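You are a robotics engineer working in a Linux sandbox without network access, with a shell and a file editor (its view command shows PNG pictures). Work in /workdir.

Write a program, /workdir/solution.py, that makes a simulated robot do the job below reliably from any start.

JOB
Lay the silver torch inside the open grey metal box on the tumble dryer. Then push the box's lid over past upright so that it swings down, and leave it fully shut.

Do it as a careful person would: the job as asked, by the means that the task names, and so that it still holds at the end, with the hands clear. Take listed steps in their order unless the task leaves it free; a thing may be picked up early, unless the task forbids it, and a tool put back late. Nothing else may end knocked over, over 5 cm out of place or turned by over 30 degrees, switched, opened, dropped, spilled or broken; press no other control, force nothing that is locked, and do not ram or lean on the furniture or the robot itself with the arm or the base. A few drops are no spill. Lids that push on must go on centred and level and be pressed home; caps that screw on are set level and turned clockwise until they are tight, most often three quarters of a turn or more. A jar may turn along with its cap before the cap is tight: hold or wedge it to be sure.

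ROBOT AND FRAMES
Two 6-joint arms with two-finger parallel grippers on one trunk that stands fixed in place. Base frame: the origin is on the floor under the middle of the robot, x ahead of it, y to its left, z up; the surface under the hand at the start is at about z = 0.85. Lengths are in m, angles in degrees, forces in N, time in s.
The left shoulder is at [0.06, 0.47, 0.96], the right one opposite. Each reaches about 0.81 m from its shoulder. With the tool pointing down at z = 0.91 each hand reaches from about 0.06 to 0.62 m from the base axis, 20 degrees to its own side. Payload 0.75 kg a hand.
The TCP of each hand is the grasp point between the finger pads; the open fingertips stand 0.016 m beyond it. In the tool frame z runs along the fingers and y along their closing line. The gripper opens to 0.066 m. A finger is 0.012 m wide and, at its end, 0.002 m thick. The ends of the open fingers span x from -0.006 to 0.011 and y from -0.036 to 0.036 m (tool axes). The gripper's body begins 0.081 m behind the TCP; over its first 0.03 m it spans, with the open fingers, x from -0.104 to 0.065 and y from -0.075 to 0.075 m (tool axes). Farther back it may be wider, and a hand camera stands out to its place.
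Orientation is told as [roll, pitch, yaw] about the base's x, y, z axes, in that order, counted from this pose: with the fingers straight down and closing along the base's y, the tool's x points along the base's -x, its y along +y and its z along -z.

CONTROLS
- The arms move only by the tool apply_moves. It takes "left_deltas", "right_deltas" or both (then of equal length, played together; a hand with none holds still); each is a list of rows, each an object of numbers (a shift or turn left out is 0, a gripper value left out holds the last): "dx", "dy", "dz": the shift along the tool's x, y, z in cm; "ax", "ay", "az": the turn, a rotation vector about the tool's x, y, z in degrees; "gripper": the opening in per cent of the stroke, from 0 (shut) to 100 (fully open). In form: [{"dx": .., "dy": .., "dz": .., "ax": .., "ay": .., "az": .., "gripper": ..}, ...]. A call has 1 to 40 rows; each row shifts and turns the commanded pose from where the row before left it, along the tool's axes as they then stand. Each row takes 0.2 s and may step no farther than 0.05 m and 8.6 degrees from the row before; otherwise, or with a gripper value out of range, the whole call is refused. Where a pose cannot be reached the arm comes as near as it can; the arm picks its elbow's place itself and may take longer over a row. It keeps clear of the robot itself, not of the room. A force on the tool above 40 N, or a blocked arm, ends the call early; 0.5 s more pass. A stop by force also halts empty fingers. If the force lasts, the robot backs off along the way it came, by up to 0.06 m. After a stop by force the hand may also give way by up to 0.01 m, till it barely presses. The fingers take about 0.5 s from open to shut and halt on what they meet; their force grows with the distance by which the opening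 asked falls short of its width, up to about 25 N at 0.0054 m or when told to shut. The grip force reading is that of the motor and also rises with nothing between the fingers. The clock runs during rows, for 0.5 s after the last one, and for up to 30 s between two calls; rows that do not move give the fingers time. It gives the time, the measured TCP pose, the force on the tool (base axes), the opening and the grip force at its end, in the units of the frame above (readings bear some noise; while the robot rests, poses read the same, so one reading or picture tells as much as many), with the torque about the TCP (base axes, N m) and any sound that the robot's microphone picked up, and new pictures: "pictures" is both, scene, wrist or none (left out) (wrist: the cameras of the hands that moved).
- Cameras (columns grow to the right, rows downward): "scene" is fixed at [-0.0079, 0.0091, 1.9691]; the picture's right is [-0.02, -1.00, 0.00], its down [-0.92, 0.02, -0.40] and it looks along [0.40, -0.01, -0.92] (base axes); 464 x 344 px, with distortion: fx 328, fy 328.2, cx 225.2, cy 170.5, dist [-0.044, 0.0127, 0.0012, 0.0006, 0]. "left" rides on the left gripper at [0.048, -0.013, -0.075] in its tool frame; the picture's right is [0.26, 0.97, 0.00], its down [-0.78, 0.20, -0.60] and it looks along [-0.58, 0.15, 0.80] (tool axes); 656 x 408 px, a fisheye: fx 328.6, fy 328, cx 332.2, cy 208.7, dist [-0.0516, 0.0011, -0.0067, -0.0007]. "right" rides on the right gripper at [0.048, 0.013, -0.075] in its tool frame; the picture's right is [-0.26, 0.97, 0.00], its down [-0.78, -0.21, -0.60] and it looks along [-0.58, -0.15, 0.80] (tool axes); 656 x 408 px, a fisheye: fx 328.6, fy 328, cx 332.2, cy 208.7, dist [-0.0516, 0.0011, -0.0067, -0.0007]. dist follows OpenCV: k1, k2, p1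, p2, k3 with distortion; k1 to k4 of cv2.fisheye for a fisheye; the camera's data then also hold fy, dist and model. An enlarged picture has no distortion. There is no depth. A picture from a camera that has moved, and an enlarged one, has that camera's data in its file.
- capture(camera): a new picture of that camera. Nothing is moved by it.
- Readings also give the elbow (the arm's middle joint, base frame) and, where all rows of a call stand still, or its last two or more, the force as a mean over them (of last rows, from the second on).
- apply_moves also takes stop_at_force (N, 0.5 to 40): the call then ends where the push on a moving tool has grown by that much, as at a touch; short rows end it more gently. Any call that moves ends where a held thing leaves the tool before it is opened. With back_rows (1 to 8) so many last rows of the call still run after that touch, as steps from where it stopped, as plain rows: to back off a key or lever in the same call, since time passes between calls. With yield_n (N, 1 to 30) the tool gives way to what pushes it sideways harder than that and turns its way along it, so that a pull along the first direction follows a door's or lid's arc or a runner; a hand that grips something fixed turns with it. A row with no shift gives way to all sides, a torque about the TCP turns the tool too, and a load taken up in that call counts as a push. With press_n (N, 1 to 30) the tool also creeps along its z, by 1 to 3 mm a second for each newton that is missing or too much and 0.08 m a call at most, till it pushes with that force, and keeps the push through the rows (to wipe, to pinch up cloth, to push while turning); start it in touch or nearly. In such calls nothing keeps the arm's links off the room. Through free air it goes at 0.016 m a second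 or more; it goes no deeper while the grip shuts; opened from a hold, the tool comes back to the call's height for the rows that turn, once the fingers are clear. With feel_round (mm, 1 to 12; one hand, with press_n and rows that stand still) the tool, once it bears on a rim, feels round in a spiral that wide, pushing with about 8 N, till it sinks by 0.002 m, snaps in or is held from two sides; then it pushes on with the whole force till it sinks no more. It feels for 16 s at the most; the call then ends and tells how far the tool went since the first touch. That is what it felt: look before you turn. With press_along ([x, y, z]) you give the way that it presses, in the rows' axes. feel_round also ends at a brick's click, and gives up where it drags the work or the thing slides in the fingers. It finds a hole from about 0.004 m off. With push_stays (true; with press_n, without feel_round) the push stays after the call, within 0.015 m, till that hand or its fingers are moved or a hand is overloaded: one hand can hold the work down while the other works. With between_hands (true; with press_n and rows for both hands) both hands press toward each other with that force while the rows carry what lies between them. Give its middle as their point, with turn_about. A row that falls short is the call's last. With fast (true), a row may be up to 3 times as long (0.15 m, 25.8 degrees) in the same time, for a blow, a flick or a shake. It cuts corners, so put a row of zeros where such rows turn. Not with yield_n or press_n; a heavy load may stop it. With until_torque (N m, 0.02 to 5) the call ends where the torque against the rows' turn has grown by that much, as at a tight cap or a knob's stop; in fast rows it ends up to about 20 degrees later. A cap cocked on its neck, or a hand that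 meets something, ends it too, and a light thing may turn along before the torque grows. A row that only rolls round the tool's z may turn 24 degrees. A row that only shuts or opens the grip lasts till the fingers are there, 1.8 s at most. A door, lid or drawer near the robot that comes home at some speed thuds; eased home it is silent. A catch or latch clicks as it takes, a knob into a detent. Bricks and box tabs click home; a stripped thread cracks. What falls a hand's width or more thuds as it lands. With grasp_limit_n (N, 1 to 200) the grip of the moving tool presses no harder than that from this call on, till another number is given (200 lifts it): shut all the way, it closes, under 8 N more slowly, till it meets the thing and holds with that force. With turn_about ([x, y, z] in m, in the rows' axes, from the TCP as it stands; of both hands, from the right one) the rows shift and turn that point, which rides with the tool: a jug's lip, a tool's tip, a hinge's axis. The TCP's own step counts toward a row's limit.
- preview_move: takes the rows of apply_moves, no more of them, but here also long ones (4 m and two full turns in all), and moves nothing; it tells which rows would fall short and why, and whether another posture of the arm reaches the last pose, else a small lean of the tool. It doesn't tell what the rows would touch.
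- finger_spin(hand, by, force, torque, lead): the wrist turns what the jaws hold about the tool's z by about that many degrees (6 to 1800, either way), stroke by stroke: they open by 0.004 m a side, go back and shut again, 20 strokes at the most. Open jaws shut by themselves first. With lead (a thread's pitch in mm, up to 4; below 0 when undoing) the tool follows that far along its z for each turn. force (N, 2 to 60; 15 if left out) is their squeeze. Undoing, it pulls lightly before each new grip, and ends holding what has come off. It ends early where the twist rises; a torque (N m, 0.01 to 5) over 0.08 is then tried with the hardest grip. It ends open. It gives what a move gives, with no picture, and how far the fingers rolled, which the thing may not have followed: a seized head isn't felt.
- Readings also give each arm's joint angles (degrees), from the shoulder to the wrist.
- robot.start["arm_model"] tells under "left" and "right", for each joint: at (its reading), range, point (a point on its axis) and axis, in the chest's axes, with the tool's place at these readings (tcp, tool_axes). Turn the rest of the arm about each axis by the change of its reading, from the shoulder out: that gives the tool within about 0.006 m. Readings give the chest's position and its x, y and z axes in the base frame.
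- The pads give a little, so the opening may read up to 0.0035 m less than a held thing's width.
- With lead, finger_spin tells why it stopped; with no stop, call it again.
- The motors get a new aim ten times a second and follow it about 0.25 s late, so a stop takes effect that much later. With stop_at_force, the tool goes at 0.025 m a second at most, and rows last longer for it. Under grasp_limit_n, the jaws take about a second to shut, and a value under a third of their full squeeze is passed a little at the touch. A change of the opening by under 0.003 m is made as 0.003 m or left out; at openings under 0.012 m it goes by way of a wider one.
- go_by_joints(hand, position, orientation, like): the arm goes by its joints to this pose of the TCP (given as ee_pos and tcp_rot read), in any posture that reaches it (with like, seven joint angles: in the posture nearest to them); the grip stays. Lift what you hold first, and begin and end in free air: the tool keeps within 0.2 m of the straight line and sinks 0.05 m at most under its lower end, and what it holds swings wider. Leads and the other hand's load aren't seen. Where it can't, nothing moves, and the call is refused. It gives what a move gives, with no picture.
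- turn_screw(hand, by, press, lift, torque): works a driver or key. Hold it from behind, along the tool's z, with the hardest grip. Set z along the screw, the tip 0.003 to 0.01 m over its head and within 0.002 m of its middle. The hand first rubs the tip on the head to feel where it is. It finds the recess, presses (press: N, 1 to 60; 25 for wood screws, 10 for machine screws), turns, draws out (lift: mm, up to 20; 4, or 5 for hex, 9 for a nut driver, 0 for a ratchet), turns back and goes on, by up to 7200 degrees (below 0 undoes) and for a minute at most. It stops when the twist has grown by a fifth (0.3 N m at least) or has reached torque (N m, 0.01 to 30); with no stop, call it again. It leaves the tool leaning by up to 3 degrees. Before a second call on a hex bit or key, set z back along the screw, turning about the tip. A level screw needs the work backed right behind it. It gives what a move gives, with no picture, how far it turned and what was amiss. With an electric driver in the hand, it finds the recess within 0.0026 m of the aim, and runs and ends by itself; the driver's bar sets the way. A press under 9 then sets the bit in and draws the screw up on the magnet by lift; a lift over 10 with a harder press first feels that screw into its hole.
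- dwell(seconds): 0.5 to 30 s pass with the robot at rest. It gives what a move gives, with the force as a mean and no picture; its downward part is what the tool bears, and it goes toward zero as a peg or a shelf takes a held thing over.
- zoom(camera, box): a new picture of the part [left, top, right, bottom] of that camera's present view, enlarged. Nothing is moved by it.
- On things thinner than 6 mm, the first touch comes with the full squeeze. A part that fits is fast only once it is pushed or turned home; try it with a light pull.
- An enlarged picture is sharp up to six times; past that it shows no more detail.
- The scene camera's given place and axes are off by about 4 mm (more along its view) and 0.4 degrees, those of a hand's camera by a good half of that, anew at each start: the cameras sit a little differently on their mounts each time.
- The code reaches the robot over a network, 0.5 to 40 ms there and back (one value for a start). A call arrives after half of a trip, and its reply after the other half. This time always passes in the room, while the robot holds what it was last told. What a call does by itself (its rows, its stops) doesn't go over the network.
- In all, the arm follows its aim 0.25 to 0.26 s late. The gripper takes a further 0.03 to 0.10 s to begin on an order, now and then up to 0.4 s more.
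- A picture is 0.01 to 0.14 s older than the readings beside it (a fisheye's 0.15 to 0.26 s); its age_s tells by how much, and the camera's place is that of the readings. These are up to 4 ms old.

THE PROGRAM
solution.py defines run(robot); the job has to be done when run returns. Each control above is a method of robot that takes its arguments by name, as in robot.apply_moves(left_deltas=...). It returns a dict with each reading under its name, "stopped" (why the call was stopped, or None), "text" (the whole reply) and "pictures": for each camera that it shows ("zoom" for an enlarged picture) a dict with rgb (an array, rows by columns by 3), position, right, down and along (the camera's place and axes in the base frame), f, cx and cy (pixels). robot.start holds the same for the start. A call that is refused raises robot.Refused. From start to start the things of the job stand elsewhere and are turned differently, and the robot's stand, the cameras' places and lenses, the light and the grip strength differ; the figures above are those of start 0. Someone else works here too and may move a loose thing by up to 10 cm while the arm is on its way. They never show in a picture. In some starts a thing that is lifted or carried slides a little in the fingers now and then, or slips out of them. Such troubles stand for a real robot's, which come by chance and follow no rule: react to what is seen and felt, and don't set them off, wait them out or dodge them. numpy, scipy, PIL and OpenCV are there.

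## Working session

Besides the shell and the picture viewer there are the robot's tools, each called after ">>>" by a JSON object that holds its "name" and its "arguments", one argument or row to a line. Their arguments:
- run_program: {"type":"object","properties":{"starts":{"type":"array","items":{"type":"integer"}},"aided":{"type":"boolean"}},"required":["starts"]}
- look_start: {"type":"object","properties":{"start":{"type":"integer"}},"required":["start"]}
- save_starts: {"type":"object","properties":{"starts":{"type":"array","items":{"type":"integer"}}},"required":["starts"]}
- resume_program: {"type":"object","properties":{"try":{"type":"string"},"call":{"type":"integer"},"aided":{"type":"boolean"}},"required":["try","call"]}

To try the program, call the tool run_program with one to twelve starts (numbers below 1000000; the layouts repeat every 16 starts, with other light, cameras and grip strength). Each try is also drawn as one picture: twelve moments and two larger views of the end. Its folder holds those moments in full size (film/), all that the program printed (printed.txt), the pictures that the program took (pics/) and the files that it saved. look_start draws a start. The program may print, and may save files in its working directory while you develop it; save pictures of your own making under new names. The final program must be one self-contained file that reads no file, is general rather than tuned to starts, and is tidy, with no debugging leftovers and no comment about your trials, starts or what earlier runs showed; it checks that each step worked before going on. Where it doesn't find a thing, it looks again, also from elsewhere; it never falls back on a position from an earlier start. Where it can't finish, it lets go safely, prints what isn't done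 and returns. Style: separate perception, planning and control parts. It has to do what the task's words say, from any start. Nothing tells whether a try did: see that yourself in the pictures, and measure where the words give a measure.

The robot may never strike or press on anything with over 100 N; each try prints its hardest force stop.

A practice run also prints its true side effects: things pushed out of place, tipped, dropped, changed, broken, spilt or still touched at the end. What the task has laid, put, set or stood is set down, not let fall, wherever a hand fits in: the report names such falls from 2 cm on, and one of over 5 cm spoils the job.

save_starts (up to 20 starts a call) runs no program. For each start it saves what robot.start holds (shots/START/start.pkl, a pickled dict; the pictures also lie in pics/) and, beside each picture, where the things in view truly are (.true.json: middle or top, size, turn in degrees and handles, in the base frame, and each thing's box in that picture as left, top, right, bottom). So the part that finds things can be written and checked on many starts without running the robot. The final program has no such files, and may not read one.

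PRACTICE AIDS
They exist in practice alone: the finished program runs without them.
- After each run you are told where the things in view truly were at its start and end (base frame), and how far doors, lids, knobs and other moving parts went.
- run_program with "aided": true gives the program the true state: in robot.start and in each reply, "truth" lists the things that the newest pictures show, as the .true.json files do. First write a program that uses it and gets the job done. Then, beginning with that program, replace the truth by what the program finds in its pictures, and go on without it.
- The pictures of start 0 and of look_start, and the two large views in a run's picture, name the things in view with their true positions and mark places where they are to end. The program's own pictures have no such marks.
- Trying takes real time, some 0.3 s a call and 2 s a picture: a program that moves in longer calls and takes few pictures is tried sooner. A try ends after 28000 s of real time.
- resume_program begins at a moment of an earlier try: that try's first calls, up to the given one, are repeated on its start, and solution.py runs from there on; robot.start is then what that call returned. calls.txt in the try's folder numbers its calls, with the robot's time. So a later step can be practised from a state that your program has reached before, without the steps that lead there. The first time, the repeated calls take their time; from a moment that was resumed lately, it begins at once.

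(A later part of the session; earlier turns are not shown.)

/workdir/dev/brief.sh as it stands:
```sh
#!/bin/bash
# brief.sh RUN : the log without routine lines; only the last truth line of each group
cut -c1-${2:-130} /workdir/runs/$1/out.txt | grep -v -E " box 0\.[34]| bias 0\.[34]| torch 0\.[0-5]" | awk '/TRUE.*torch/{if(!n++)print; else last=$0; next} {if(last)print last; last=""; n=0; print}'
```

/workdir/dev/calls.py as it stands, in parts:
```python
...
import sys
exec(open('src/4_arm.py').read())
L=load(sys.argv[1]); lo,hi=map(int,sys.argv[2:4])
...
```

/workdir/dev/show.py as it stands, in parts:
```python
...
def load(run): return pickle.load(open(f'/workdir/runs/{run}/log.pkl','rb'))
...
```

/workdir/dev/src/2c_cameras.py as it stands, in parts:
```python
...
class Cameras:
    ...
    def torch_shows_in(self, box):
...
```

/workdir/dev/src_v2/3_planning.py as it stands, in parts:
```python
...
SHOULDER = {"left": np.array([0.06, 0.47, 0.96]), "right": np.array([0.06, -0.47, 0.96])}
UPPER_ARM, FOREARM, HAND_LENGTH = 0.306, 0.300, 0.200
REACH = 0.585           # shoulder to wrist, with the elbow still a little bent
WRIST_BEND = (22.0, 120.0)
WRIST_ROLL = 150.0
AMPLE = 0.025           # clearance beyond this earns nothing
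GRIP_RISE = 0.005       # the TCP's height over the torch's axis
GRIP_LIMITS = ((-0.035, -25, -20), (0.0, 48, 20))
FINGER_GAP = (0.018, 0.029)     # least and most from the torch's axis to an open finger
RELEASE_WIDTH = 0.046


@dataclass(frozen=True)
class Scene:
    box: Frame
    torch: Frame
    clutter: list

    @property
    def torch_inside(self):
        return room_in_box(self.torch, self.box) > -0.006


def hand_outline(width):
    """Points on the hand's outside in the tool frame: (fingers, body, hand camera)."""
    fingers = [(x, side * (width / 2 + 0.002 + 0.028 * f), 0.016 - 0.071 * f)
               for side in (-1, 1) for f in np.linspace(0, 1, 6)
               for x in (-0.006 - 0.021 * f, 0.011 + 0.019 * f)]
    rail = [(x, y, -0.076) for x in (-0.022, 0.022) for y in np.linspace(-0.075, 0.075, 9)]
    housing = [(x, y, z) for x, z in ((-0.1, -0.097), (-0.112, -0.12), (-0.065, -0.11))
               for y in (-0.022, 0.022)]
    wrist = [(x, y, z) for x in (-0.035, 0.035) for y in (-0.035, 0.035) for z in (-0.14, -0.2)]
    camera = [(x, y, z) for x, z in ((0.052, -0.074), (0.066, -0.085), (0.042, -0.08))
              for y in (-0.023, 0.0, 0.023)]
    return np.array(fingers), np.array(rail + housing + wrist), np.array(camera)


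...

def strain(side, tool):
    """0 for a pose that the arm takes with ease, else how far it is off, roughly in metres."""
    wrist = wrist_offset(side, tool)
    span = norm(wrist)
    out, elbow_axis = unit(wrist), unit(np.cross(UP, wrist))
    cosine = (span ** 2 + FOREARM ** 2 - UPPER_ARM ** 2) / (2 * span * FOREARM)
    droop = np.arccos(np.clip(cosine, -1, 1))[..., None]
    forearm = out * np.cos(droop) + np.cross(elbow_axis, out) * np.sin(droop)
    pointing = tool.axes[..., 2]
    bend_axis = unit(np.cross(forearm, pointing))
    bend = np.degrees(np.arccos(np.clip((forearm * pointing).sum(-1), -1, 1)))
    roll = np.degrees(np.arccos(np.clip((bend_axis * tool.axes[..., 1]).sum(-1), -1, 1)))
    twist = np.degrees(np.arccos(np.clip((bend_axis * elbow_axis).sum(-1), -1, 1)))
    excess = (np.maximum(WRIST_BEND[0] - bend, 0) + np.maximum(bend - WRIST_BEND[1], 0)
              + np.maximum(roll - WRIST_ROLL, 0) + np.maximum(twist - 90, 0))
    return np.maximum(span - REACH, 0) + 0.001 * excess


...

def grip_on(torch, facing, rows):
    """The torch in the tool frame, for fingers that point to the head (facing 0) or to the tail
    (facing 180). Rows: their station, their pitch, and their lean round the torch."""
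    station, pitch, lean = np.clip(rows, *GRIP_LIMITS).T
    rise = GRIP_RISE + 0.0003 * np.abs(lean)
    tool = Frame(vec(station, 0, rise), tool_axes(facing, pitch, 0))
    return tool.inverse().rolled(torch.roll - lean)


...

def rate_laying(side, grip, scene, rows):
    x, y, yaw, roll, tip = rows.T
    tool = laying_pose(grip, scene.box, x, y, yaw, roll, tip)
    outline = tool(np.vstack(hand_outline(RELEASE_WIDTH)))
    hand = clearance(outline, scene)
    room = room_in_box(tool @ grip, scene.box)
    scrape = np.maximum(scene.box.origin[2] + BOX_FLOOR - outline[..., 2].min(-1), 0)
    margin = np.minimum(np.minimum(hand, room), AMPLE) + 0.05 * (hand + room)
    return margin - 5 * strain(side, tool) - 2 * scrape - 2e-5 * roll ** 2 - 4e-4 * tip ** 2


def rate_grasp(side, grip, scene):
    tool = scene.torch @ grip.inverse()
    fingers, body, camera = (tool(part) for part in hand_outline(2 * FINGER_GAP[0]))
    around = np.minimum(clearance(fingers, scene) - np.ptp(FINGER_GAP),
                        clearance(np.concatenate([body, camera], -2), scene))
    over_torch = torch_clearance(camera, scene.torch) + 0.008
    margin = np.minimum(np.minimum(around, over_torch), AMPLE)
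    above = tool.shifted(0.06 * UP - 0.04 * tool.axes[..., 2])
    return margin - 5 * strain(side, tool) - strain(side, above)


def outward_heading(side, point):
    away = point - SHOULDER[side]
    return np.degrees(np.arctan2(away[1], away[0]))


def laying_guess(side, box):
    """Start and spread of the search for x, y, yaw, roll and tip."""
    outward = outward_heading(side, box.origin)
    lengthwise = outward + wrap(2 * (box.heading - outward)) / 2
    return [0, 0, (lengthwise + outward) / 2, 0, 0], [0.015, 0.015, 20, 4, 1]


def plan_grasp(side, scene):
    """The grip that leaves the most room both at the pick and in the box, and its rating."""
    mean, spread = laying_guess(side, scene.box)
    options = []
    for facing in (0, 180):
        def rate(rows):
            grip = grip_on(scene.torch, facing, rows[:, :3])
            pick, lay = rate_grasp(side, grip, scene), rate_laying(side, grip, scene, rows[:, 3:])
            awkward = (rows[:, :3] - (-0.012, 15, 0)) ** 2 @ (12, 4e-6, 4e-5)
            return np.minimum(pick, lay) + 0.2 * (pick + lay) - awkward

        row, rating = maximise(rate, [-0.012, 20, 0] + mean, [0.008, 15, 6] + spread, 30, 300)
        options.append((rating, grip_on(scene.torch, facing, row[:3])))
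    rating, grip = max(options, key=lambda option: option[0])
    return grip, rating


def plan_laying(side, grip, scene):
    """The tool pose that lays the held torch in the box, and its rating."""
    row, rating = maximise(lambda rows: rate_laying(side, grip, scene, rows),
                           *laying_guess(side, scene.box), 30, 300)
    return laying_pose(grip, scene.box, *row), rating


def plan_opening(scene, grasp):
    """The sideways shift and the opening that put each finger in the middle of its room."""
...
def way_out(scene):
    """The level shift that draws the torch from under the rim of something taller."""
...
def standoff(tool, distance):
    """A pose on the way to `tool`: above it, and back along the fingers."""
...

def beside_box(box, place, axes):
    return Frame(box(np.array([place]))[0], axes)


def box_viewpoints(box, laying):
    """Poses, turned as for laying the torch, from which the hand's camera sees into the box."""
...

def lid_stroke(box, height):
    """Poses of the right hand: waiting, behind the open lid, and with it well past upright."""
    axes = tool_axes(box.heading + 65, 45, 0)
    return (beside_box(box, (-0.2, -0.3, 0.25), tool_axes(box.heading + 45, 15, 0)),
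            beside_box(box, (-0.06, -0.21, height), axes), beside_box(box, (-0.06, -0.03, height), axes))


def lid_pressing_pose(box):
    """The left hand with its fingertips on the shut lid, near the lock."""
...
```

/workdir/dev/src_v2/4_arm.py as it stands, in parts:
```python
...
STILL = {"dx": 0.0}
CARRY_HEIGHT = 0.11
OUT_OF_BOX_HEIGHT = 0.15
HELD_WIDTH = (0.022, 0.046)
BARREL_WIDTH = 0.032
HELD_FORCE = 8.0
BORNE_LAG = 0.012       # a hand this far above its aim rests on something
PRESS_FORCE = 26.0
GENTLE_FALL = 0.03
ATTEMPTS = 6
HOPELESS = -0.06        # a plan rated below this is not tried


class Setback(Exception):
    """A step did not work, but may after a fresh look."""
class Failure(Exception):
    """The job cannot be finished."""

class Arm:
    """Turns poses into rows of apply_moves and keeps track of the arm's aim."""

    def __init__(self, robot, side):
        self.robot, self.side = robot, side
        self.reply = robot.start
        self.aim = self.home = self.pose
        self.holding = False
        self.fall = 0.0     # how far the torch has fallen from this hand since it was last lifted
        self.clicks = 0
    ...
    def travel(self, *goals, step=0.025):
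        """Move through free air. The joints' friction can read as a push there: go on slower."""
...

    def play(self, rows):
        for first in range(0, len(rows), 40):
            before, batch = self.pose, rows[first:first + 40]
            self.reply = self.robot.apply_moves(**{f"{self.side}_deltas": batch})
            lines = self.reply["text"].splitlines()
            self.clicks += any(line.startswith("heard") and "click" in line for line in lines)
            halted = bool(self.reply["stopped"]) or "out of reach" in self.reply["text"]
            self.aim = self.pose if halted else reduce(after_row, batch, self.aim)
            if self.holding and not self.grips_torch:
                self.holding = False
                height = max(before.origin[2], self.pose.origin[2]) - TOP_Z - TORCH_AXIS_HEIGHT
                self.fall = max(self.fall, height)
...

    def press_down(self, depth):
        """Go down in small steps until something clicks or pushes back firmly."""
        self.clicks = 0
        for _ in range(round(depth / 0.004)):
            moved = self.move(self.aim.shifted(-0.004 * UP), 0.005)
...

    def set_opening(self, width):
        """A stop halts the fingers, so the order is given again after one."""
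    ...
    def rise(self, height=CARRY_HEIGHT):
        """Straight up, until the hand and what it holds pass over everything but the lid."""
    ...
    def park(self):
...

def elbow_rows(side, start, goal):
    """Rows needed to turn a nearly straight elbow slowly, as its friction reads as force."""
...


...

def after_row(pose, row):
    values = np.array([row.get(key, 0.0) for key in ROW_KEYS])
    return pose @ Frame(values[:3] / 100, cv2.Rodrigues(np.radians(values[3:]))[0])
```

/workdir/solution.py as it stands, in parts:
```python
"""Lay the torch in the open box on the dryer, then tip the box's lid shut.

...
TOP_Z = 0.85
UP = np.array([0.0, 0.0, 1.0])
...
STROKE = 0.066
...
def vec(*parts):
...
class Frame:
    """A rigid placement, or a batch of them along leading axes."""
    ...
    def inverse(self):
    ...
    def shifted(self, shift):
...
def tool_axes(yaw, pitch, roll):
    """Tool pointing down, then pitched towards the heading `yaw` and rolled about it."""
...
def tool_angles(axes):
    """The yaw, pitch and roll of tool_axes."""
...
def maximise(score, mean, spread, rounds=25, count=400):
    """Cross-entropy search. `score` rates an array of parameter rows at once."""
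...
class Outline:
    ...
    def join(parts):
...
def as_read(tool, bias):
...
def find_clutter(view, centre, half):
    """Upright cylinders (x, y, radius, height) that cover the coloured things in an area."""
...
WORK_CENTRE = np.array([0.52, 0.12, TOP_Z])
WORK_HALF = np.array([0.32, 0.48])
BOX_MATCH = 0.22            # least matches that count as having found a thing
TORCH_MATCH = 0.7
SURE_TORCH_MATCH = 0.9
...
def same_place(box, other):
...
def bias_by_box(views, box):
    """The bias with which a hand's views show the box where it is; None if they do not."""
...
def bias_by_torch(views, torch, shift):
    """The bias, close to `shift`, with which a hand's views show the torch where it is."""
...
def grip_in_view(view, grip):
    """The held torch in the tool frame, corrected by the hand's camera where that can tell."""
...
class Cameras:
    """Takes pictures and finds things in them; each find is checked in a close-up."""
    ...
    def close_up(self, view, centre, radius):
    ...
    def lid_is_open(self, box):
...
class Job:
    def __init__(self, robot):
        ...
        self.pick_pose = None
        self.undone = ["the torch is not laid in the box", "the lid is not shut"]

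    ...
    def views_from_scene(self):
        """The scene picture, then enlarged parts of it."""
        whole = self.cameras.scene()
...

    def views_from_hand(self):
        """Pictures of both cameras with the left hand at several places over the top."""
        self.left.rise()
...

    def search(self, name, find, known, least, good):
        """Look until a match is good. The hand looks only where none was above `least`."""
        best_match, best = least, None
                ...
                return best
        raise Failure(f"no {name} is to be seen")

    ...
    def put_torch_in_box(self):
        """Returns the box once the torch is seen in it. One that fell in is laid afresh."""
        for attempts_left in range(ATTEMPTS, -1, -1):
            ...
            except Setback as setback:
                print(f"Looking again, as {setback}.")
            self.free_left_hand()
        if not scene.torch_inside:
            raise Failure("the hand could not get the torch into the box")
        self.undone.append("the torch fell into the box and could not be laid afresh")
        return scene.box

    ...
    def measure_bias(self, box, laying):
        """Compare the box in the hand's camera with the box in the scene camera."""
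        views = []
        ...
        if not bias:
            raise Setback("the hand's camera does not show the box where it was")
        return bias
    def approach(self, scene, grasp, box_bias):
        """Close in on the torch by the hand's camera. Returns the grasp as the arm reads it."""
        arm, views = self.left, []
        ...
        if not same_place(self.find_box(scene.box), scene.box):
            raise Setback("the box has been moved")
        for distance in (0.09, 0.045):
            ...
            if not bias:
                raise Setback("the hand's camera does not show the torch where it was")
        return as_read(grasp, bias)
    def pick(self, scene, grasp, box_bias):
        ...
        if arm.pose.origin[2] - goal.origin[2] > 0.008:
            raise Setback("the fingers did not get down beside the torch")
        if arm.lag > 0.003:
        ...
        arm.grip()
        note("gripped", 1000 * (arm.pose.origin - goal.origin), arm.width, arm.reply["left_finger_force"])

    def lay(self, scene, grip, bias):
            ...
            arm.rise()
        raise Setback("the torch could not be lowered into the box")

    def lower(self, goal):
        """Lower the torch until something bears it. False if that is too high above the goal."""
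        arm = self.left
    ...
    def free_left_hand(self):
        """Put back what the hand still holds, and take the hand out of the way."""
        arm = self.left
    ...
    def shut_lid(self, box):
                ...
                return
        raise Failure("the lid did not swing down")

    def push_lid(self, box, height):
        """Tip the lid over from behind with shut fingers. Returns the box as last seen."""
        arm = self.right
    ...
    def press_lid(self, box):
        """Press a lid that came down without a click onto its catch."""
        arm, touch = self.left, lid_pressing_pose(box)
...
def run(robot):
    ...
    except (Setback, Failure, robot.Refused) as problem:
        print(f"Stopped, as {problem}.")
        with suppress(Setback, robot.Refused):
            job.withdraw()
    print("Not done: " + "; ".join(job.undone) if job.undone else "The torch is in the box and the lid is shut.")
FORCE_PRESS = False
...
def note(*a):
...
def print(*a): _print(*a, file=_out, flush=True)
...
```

```bash
cd /workdir/dev && python - <<'E'
def sub(path, pairs):
    s = open(path).read()
    for a, b in pairs:
        assert s.count(a) == 1, (path, a, s.count(a))
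        s = s.replace(a, b)
    open(path, 'w').write(s)

sub('src/3_planning.py', [
("""REACH = 0.585           # shoulder to wrist, with the elbow still a little bent
WRIST_BEND = (22.0, 120.0)
WRIST_ROLL = 150.0
AMPLE = 0.025           # clearance beyond this earns nothing
GRIP_RISE = 0.005       # the TCP's height over the torch's axis
GRIP_LIMITS = ((-0.035, -25, -20), (0.0, 48, 20))
FINGER_GAP = (0.018, 0.029)     # least and most from the torch's axis to an open finger
RELEASE_WIDTH = 0.046
""", """REACH = 0.585                   # shoulder to wrist, with the elbow still a little bent
WRIST_BEND = (22.0, 120.0)
WRIST_ROLL = 150.0
GRIP_RISE = 0.005               # the TCP's height over the torch's axis
GRIP_LIMITS = ((-0.035, -25, -20), (0.0, 48, 20))       # of station, pitch and lean
FINGER_GAP = (0.018, 0.029)     # least and most from the torch's axis to an open finger
RELEASE_WIDTH = 0.046

# Plans are rated by the clearance that they leave, less the arm's strain.
AMPLE = 0.025                   # clearance beyond this earns nothing
LEAST_GRASP_RATING = -0.06
LEAST_LAYING_RATING = -0.03
"""),
("""def hand_outline(width):
""", """# ---- Reach and room ------------------------------------------------------------------

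def hand_outline(width):
"""),
("""def outward_heading(side, point):
    away = point - SHOULDER[side]
    return np.degrees(np.arctan2(away[1], away[0]))


""", ""),
("""def strain(side, tool):
""", """def outward_heading(side, point):
    away = point - SHOULDER[side]
    return np.degrees(np.arctan2(away[1], away[0]))


def strain(side, tool):
"""),
("""def grip_on(torch, facing, rows):
""", """# ---- Picking the torch up and laying it down, with the left hand ----------------------

def grip_on(torch, facing, rows):
"""),
("def rate_laying(side, grip, scene, rows):", "def rate_laying(grip, scene, rows):"),
("    return margin - 5 * strain(side, tool) - 2 * scrape", "    return margin - 5 * strain(\"left\", tool) - 2 * scrape"),
("def rate_grasp(side, grip, scene):", "def rate_grasp(grip, scene):"),
("    return margin - 5 * strain(side, tool) - strain(side, above)", "    return margin - 5 * strain(\"left\", tool) - strain(\"left\", above)"),
("def laying_guess(side, box):", "def laying_guess(box):"),
("    outward = outward_heading(side, box.origin)", "    outward = outward_heading(\"left\", box.origin)"),
("def plan_grasp(side, scene):", "def plan_grasp(scene):"),
("    mean, spread = laying_guess(side, scene.box)", "    mean, spread = laying_guess(scene.box)"),
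("rate_grasp(side, grip, scene), rate_laying(side, grip, scene, rows[:, 3:])", "rate_grasp(grip, scene), rate_laying(grip, scene, rows[:, 3:])"),
("def plan_laying(side, grip, scene):", "def plan_laying(grip, scene):"),
("""    row, rating = maximise(lambda rows: rate_laying(side, grip, scene, rows),
                           *laying_guess(side, scene.box), 30, 300)
""", """    row, rating = maximise(lambda rows: rate_laying(grip, scene, rows),
                           *laying_guess(scene.box), 30, 300)
"""),
("""def beside_box(box, place, axes):
""", """# ---- Poses by the box ----------------------------------------------------------------

def beside_box(box, place, axes):
"""),
("""            beside_box(box, (-0.06, -0.21, height), axes), beside_box(box, (-0.06, -0.03, height), axes))
""", """            beside_box(box, (-0.06, -0.21, height), axes),
            beside_box(box, (-0.06, -0.03, height), axes))
"""),
("""def lid_stroke(box, height):
""", """def outlooks():
    \"\"\"Poses of the left hand from which its camera overlooks the top.\"\"\"
    return [Frame(vec(x, y, TOP_Z + 0.26), tool_axes(yaw, 0, 0))
            for x, y, yaw in ((0.3, 0.33, -10), (0.3, 0.12, -30), (0.42, 0.3, -70))]


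def lid_stroke(box, height):
"""),
])
s = open('src/3_planning.py').read()
s = s.replace("# ---- Picking the torch up and laying it down, with the left hand ----------------------", "# ---- Picking the torch up and laying it down, with the left hand ---------------------")
open('src/3_planning.py', 'w').write(s)

s = open('src/4_arm.py').read()
tail = s[s.index('def elbow_rows(side, start, goal):'):]
s = s[:s.index('def elbow_rows(side, start, goal):')]
s = s.replace("class Arm:\n", "# ---- One arm -------------------------------------------------------------------------\n\n" + tail + "class Arm:\n")
open('src/4_arm.py', 'w').write(s)
sub('src/4_arm.py', [
("""CARRY_HEIGHT = 0.11
OUT_OF_BOX_HEIGHT = 0.15
HELD_WIDTH = (0.022, 0.046)
BARREL_WIDTH = 0.032
HELD_FORCE = 8.0
BORNE_LAG = 0.012       # a hand this far above its aim rests on something
PRESS_FORCE = 26.0
GENTLE_FALL = 0.03
ATTEMPTS = 6
HOPELESS = -0.06        # a plan rated below this is not tried
""", """CARRY_HEIGHT = 0.11
OUT_OF_BOX_HEIGHT = 0.15
LID_PUSH_HEIGHTS = (0.195, 0.18, 0.165)
HELD_WIDTH = (0.022, 0.046)     # openings at which the torch can be between the fingers
BARREL_WIDTH = 0.032            # a wider grip holds more than the torch's barrel
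HELD_FORCE = 8.0
PRESS_FORCE = 26.0
BORNE_LAG = 0.012               # a hand this far above its aim rests on something
GENTLE_FALL = 0.03              # a torch that fell farther has not been laid
ATTEMPTS = 6
"""),
("""def after_row(pose, row):
""", """def after_row(pose, row):
    \"\"\"The pose that a row of apply_moves leads to.\"\"\"
"""),
("""    def play(self, rows):
""", """    def play(self, rows):
        \"\"\"Send the rows. False if they were cut short; a Setback if the torch is lost.\"\"\"
"""),
("""        \"\"\"Go down in small steps until something clicks or pushes back firmly.\"\"\"
        self.clicks = 0
""", """        \"\"\"Go down in small steps until something clicks or pushes back firmly.\"\"\"
        self.clicks = 0
"""),
])
E
cat > src/5_job.py <<'E'
# ---- The job -------------------------------------------------------------------------

class Job:
    """The steps of the job. Each is checked, and tried again after a fresh look if need be."""

    def __init__(self, robot):
        self.cameras = Cameras(robot)
        self.left, self.right = Arm(robot, "left"), Arm(robot, "right")
        self.pick_pose = None
        self.undone = {"torch": "the torch is not laid in the box", "lid": "the lid is not shut"}

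    def do(self):
        box = self.put_torch_in_box()
        if self.left.fall < GENTLE_FALL:
            del self.undone["torch"]
        else:
            self.undone["torch"] = "the torch fell into the box and could not be laid afresh"
        self.left.park()
        self.shut_lid(box)
        del self.undone["lid"]

    def withdraw(self):
        self.free_left_hand()
        self.right.park()

    # Looking

    def views_from_scene(self):
        """The scene picture, then enlarged parts of it."""
        whole = self.cameras.scene()
        yield whole
        for corner in ((-1, 1), (-1, -1), (1, 1), (1, -1)):
            centre = WORK_CENTRE + vec(*(WORK_HALF * corner / 2.5), 0)
            yield self.cameras.close_up(whole, centre, 0.24)

    def views_from_hand(self):
        """Pictures of both cameras with the left hand at several places over the top."""
        self.left.rise()
        for pose in outlooks():
            self.left.travel(pose)
            yield self.cameras.scene()
            yield self.left.view()

    def search(self, name, find, known, least, good):
        """Look until a match is good. The hand looks only where none was above `least`."""
        best_match, best = least, None
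        for views in (self.views_from_scene(), self.views_from_hand()):
            for view in views:
                match, found = find(view, known)
                if match > best_match:
                    best_match, best = match, found
                if best_match > good:
                    break
            if best:
                return best
        raise Failure(f"no {name} is to be seen")

    def find_box(self, seen_before=None):
        return self.search("open box", self.cameras.find_box, seen_before, BOX_MATCH, BOX_MATCH)

    def survey(self):
        box = self.find_box()
        torch = self.search("torch", self.cameras.find_torch, box, TORCH_MATCH, SURE_TORCH_MATCH)
        return Scene(box, torch, find_clutter(self.cameras.scene(), torch))

    # The torch

    def put_torch_in_box(self):
        """Returns the box once the torch is seen in it. One that fell in is laid afresh."""
        scene = self.survey()
        for _ in range(ATTEMPTS):
            if scene.torch_inside and self.left.fall < GENTLE_FALL:
                break
            grip, rating = plan_grasp(scene)
            note("plan", rating, tool_angles((scene.torch @ grip.inverse()).axes), len(scene.clutter))
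            if rating < LEAST_GRASP_RATING:
                break
            try:
                self.move_torch(scene, grip)
            except Setback as setback:
                print(f"Looking again, as {setback}.")
            self.free_left_hand()
            scene = self.survey()
        if not scene.torch_inside:
            raise Failure("the hand could not get the torch into the box")
        return scene.box

    def move_torch(self, scene, grip):
        arm = self.left
        bias = self.measure_bias(scene.box, plan_laying(grip, scene)[0])
        self.pick(scene, scene.torch @ grip.inverse(), bias)
        grip = grip_in_view(arm.view(), grip)
        arm.travel(arm.aim.shifted(way_out(scene) + 0.015 * UP), step=0.01)
        arm.rise(OUT_OF_BOX_HEIGHT if scene.torch_inside else CARRY_HEIGHT)
        arm.fall = 0.0
        self.lay(scene, grip, bias)

    def measure_bias(self, box, laying):
        """Compare the box in the hand's camera with the box in the scene camera."""
        arm, views = self.left, []
        for pose in box_viewpoints(box, laying):
            arm.travel(pose)
            views.append(arm.view())
        arm.travel(arm.aim.shifted(0.06 * UP))
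        bias = bias_by_box(views, box)
        if not bias:
            raise Setback("the hand's camera does not show the box where it was")
        return bias

    def approach(self, scene, grasp, box_bias):
        """Close in on the torch by the hand's camera. Returns the grasp as the arm reads it."""
        arm, views = self.left, []
        bias = Frame(box_bias.origin, np.eye(3))
        arm.travel(standoff(as_read(grasp, bias), 0.17))
        if not same_place(self.find_box(scene.box), scene.box):
            raise Setback("the box has been moved")
        for distance in (0.09, 0.045):
            arm.travel(standoff(as_read(grasp, bias), distance))
            views.append(arm.view())
            bias = bias_by_torch(views, scene.torch, box_bias.origin)
            if not bias:
                raise Setback("the hand's camera does not show the torch where it was")
        return as_read(grasp, bias)

    def pick(self, scene, grasp, box_bias):
        arm = self.left
        aside, opening = plan_opening(scene, grasp)
        self.pick_pose = goal = self.approach(scene, grasp.shifted(aside), box_bias)
        arm.set_opening(opening)
        arm.travel(goal.shifted(max(-arm.lag, 0) * UP), step=0.012)
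        for _ in range(2):
            too_high = arm.height_over(goal)
            if too_high > 0.003:
                arm.travel(arm.aim.shifted(-min(too_high, 0.008) * UP))
        note("grasp", 1000 * (arm.pose.origin - goal.origin), 1000 * arm.lag, arm.width)
        if arm.height_over(goal) > 0.008:
            raise Setback("the fingers did not get down beside the torch")
        if arm.lag > 0.003:
            arm.travel(arm.aim.shifted(arm.lag * UP))
        arm.grip()
        note("gripped", 1000 * (arm.pose.origin - goal.origin), arm.width, arm.reply["left_finger_force"])

    def lay(self, scene, grip, bias):
        """Carry the torch over the box, check the box and the grip again, and set it down."""
        arm = self.left
        for _ in range(4):
            laying, rating = plan_laying(grip, scene)
            if rating < LEAST_LAYING_RATING:
                break
            arm.travel(as_read(laying, bias).shifted(CARRY_HEIGHT * UP))
            box = self.find_box(scene.box)
            if not same_place(box, scene.box):
                scene = replace(scene, box=box)
                continue
            grip = grip_in_view(arm.view(), grip)
            laying, rating = plan_laying(grip, scene)
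            note("lay", rating, tool_angles(laying.axes))
            if rating >= LEAST_LAYING_RATING and self.lower(as_read(laying, bias)):
                arm.set_opening(RELEASE_WIDTH)
                return
            arm.rise()
        raise Setback("the torch could not be lowered into the box")

    def lower(self, goal):
        """Lower the torch until something bears it. False if that is too high above the goal."""
        arm = self.left
        for height in (CARRY_HEIGHT, 0.06, 0.04, *np.arange(0.024, -0.04, -0.007)):
            arm.travel(goal.shifted(height * UP), step=0.025 if height == CARRY_HEIGHT else 0.01)
            if arm.lag > BORNE_LAG:
                break
        note("down", 1000 * height, 1000 * arm.lag, arm.width)
        return arm.height_over(goal) < 0.02

    def free_left_hand(self):
        """Put back what the hand still holds, and take the hand out of the way."""
        arm = self.left
        if arm.holding:
            with suppress(Setback):
                arm.rise()
                self.lower(self.pick_pose)
        if arm.width < RELEASE_WIDTH - 0.003:
            arm.set_opening(RELEASE_WIDTH)
        arm.park()
        arm.set_opening(STROKE)

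    # The lid

    def shut_lid(self, box):
        """Push until the lid is seen to be down; press it home if its catch has not clicked."""
        for height in LID_PUSH_HEIGHTS:
            try:
                box = self.push_lid(box, height)
            except Setback as setback:
                print(f"Looking again, as {setback}.")
            self.right.park()
            if self.cameras.lid_is_open(box):
                continue
            if self.right.clicks:
                return
            if not self.cameras.torch_shows_in(box):
                self.press_lid(box)
                return
        raise Failure("the lid did not swing down")

    def push_lid(self, box, height):
        """Tip the lid over from behind with shut fingers. Returns the box as last seen."""
        arm = self.right
        arm.set_opening(0)
        arm.travel(lid_stroke(box, height)[0])
        if self.cameras.lid_is_open(box):
            box = self.find_box(box)
        waiting, behind, over = lid_stroke(box, height)
        arm.clicks = 0
        arm.travel(waiting, behind)
        arm.travel(over, step=0.012)
        arm.travel(over.shifted(0.05 * UP), waiting.shifted(0.02 * UP))
        return box

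    def press_lid(self, box):
        """Press a lid that came down without a click onto its catch."""
        arm, touch = self.left, lid_pressing_pose(box)
        arm.set_opening(0)
        arm.travel(touch.shifted(0.08 * UP), touch.shifted(0.02 * UP))
        arm.press_down(0.08)
        home = arm.clicks or arm.height_over(touch) < 0.015
        arm.travel(touch.shifted(0.06 * UP), step=0.012)
        arm.park()
        if not home:
            raise Failure("something holds the lid up")


def run(robot):
    job = Job(robot)
    try:
        job.do()
    except (Setback, Failure, robot.Refused) as problem:
        print(f"Stopped, as {problem}.")
        with suppress(Setback, robot.Refused):
            job.withdraw()
    if job.undone:
        print("Not done: " + "; ".join(job.undone.values()) + ".")
    else:
        print("The torch is in the box and the lid is shut.")
E
python - <<'E'
p='/workdir/dev/src/4_arm.py'
s=open(p).read()
a='''    @property
    def lag(self):
        """How far the hand is above its aim."""
        return self.pose.origin[2] - self.aim.origin[2]
'''
b='''    @property
    def lag(self):
        return self.height_over(self.aim)

    def height_over(self, tool):
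        return self.pose.origin[2] - tool.origin[2]
'''
assert a in s
open(p,'w').write(s.replace(a,b))
E
cat > final.sh <<'E'
cd /workdir/dev; cat src/*.py | grep -v -E '^\s*note\(|#DEV' > ../solution.py; python -m py_compile ../solution.py; awk 'length>100{print "long", FNR, length}' ../solution.py; grep -n "note\b" ../solution.py; wc -l ../solution.py
E
bash final.sh
cat > same.py <<'E'
# replays a logged try offline and compares the calls that solution.py makes with the logged ones
import sys,pickle,json,numpy as np
ns={}; exec(open('/workdir/solution.py').read(),ns)
L=pickle.load(open(f'/workdir/runs/{sys.argv[1]}/log.pkl','rb'))
def flat(k): 
    out=[]
    for key,v in sorted(k.items()):
        if key.endswith('deltas'): out+=[x for r in v for _,x in sorted(r.items())]
        elif key=='box': out+=v
    return np.array(out,float)
class R:
    start=L[0][2]; i=0; worst=0
    class Refused(Exception): pass
    def __getattr__(s,n):
        def g(**k):
            R.i+=1
            if R.i>=len(L) or L[R.i][0]!=n: print('diverged',R.i,n); sys.exit()
            a,b=flat(k),flat(L[R.i][1])
            if a.shape!=b.shape: print('shape',R.i,n,a.shape,b.shape)
            elif len(a): R.worst=max(R.worst,np.abs(a-b).max())
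            return L[R.i][2]
        return g
ns['run'](R()); print(R.i,len(L)-1,'worst',R.worst)
E
for r in 013_start301 013_start310; do python same.py $r & done; wait
```

```text
1536 ../solution.py
Looking again, as the hand's camera does not show the torch where it was.
diverged 27 capture
The torch is in the box and the lid is shut.
64 75 worst 0
```

```bash
cd /workdir/dev; grep -n "^FORCE_PRESS" ../runs/013_start301/solution.py ../runs/013_start310/solution.py; cat src_v2/*.py | grep -v -E '^\s*note\(' > /tmp/old.py; sed 's#/workdir/solution.py#/tmp/old.py#' same.py > /tmp/same_old.py; for r in 013_start301 013_start310; do (python /tmp/same_old.py $r | sed "s/^/$r old: /") & done; wait; bash brief.sh 013_start301 | head -30
```

```text
../runs/013_start301/solution.py:1444:FORCE_PRESS = True
../runs/013_start310/solution.py:1444:FORCE_PRESS = True
013_start301 old: Looking again, as the hand's camera does not show the torch where it was.
013_start301 old: diverged 27 capture
013_start310 old: The torch is in the box and the lid is shut.
013_start310 old: 64 75 worst 0
      TRUE 0 torch [0.407, 0.235, 0.872, 14.0, 0.0]
      TRUE 0 cash box [0.495, 0.041, 0.854, 180.0, 0.0]
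  6 torch 1.21 [0.401 0.233 15.3] -19.7 0.869 at [0.400 0.233 0.869]
  7 plan 0.0357 [15.3 17.9 -0.0] 1
 17 by hand 7 0.775 True [-11.5 -6.2 20.2 -0.6 0.1 -1.7 1.5]
      TRUE 18 torch [0.468, 0.304, 0.872, 16.0, 0.0]
 19 by hand 7 0.046 True [-9.4 -4.9 13.0 -0.3 -1.5 -1.5 2.1]
Looking again, as the hand's camera does not show the torch where it was.
 26 torch 0.771 [0.462 0.305 16.3] -21.8 0.869 at [0.464 0.268 0.869]
 27 torch 0.741 [0.463 0.302 16.4] -69.8 0.869 at [0.544 0.328 0.869]
 28 torch 0.694 [0.485 0.299 3.9] 21 0.869 at [0.376 0.220 0.869]
 29 torch 1.21 [0.463 0.303 16.5] -22.2 0.869 at [0.474 0.317 0.869]
 30 plan 0.0357 [16.5 17.9 -0.0] 1
 40 by hand 7 0.798 True [-9.3 -5.2 22.7 -1.0 1.0 -1.8 3.8]
 42 by hand 7 0.728 True [-2.3 -3.5 2.2 2.4 -0.7 -3.5 1.3]
 45 grasp [1.2 -0.2 -0.5] 3.73 0.058
 48 gripped [0.434 0.182 -0.784] 0.0275 33.2
 49 by hand 6 0.799 True [0.489 0.813 1.7 7.2 0.223 -1.1]
      TRUE 50 torch [0.464, 0.309, 0.873, 16.0, 2.0]
      TRUE 52 torch [0.499, 0.052, 0.978, -1.0, 2.0]
 54 box 0.299 [0.492 0.040 0.176]
 55 by hand 6 0.814 True [-1.2 -0.4 -0.4 0.5 -0.4 -0.3]
 55 lay 0.0284 [1.3 17.3 -0.5]
      TRUE 57 torch [0.5, 0.05, 0.932, 0.0, 2.0]
      TRUE 65 torch [0.503, 0.048, 0.876, 0.0, 0.0]
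 65 down -18 18.6 0.0272
      TRUE 66 torch [0.503, 0.05, 0.876, -1.0, 0.0]
      TRUE 70 cash box [0.494, 0.045, 0.854, -180.0, 0.0]
 74 torch 1.07 [0.497 0.052 0.333] -10.5 0.873 at [0.572 0.048 0.869]
 75 torch 1.05 [0.497 0.051 1.3] -15.2 0.873 at [0.497 0.052 0.873]
```

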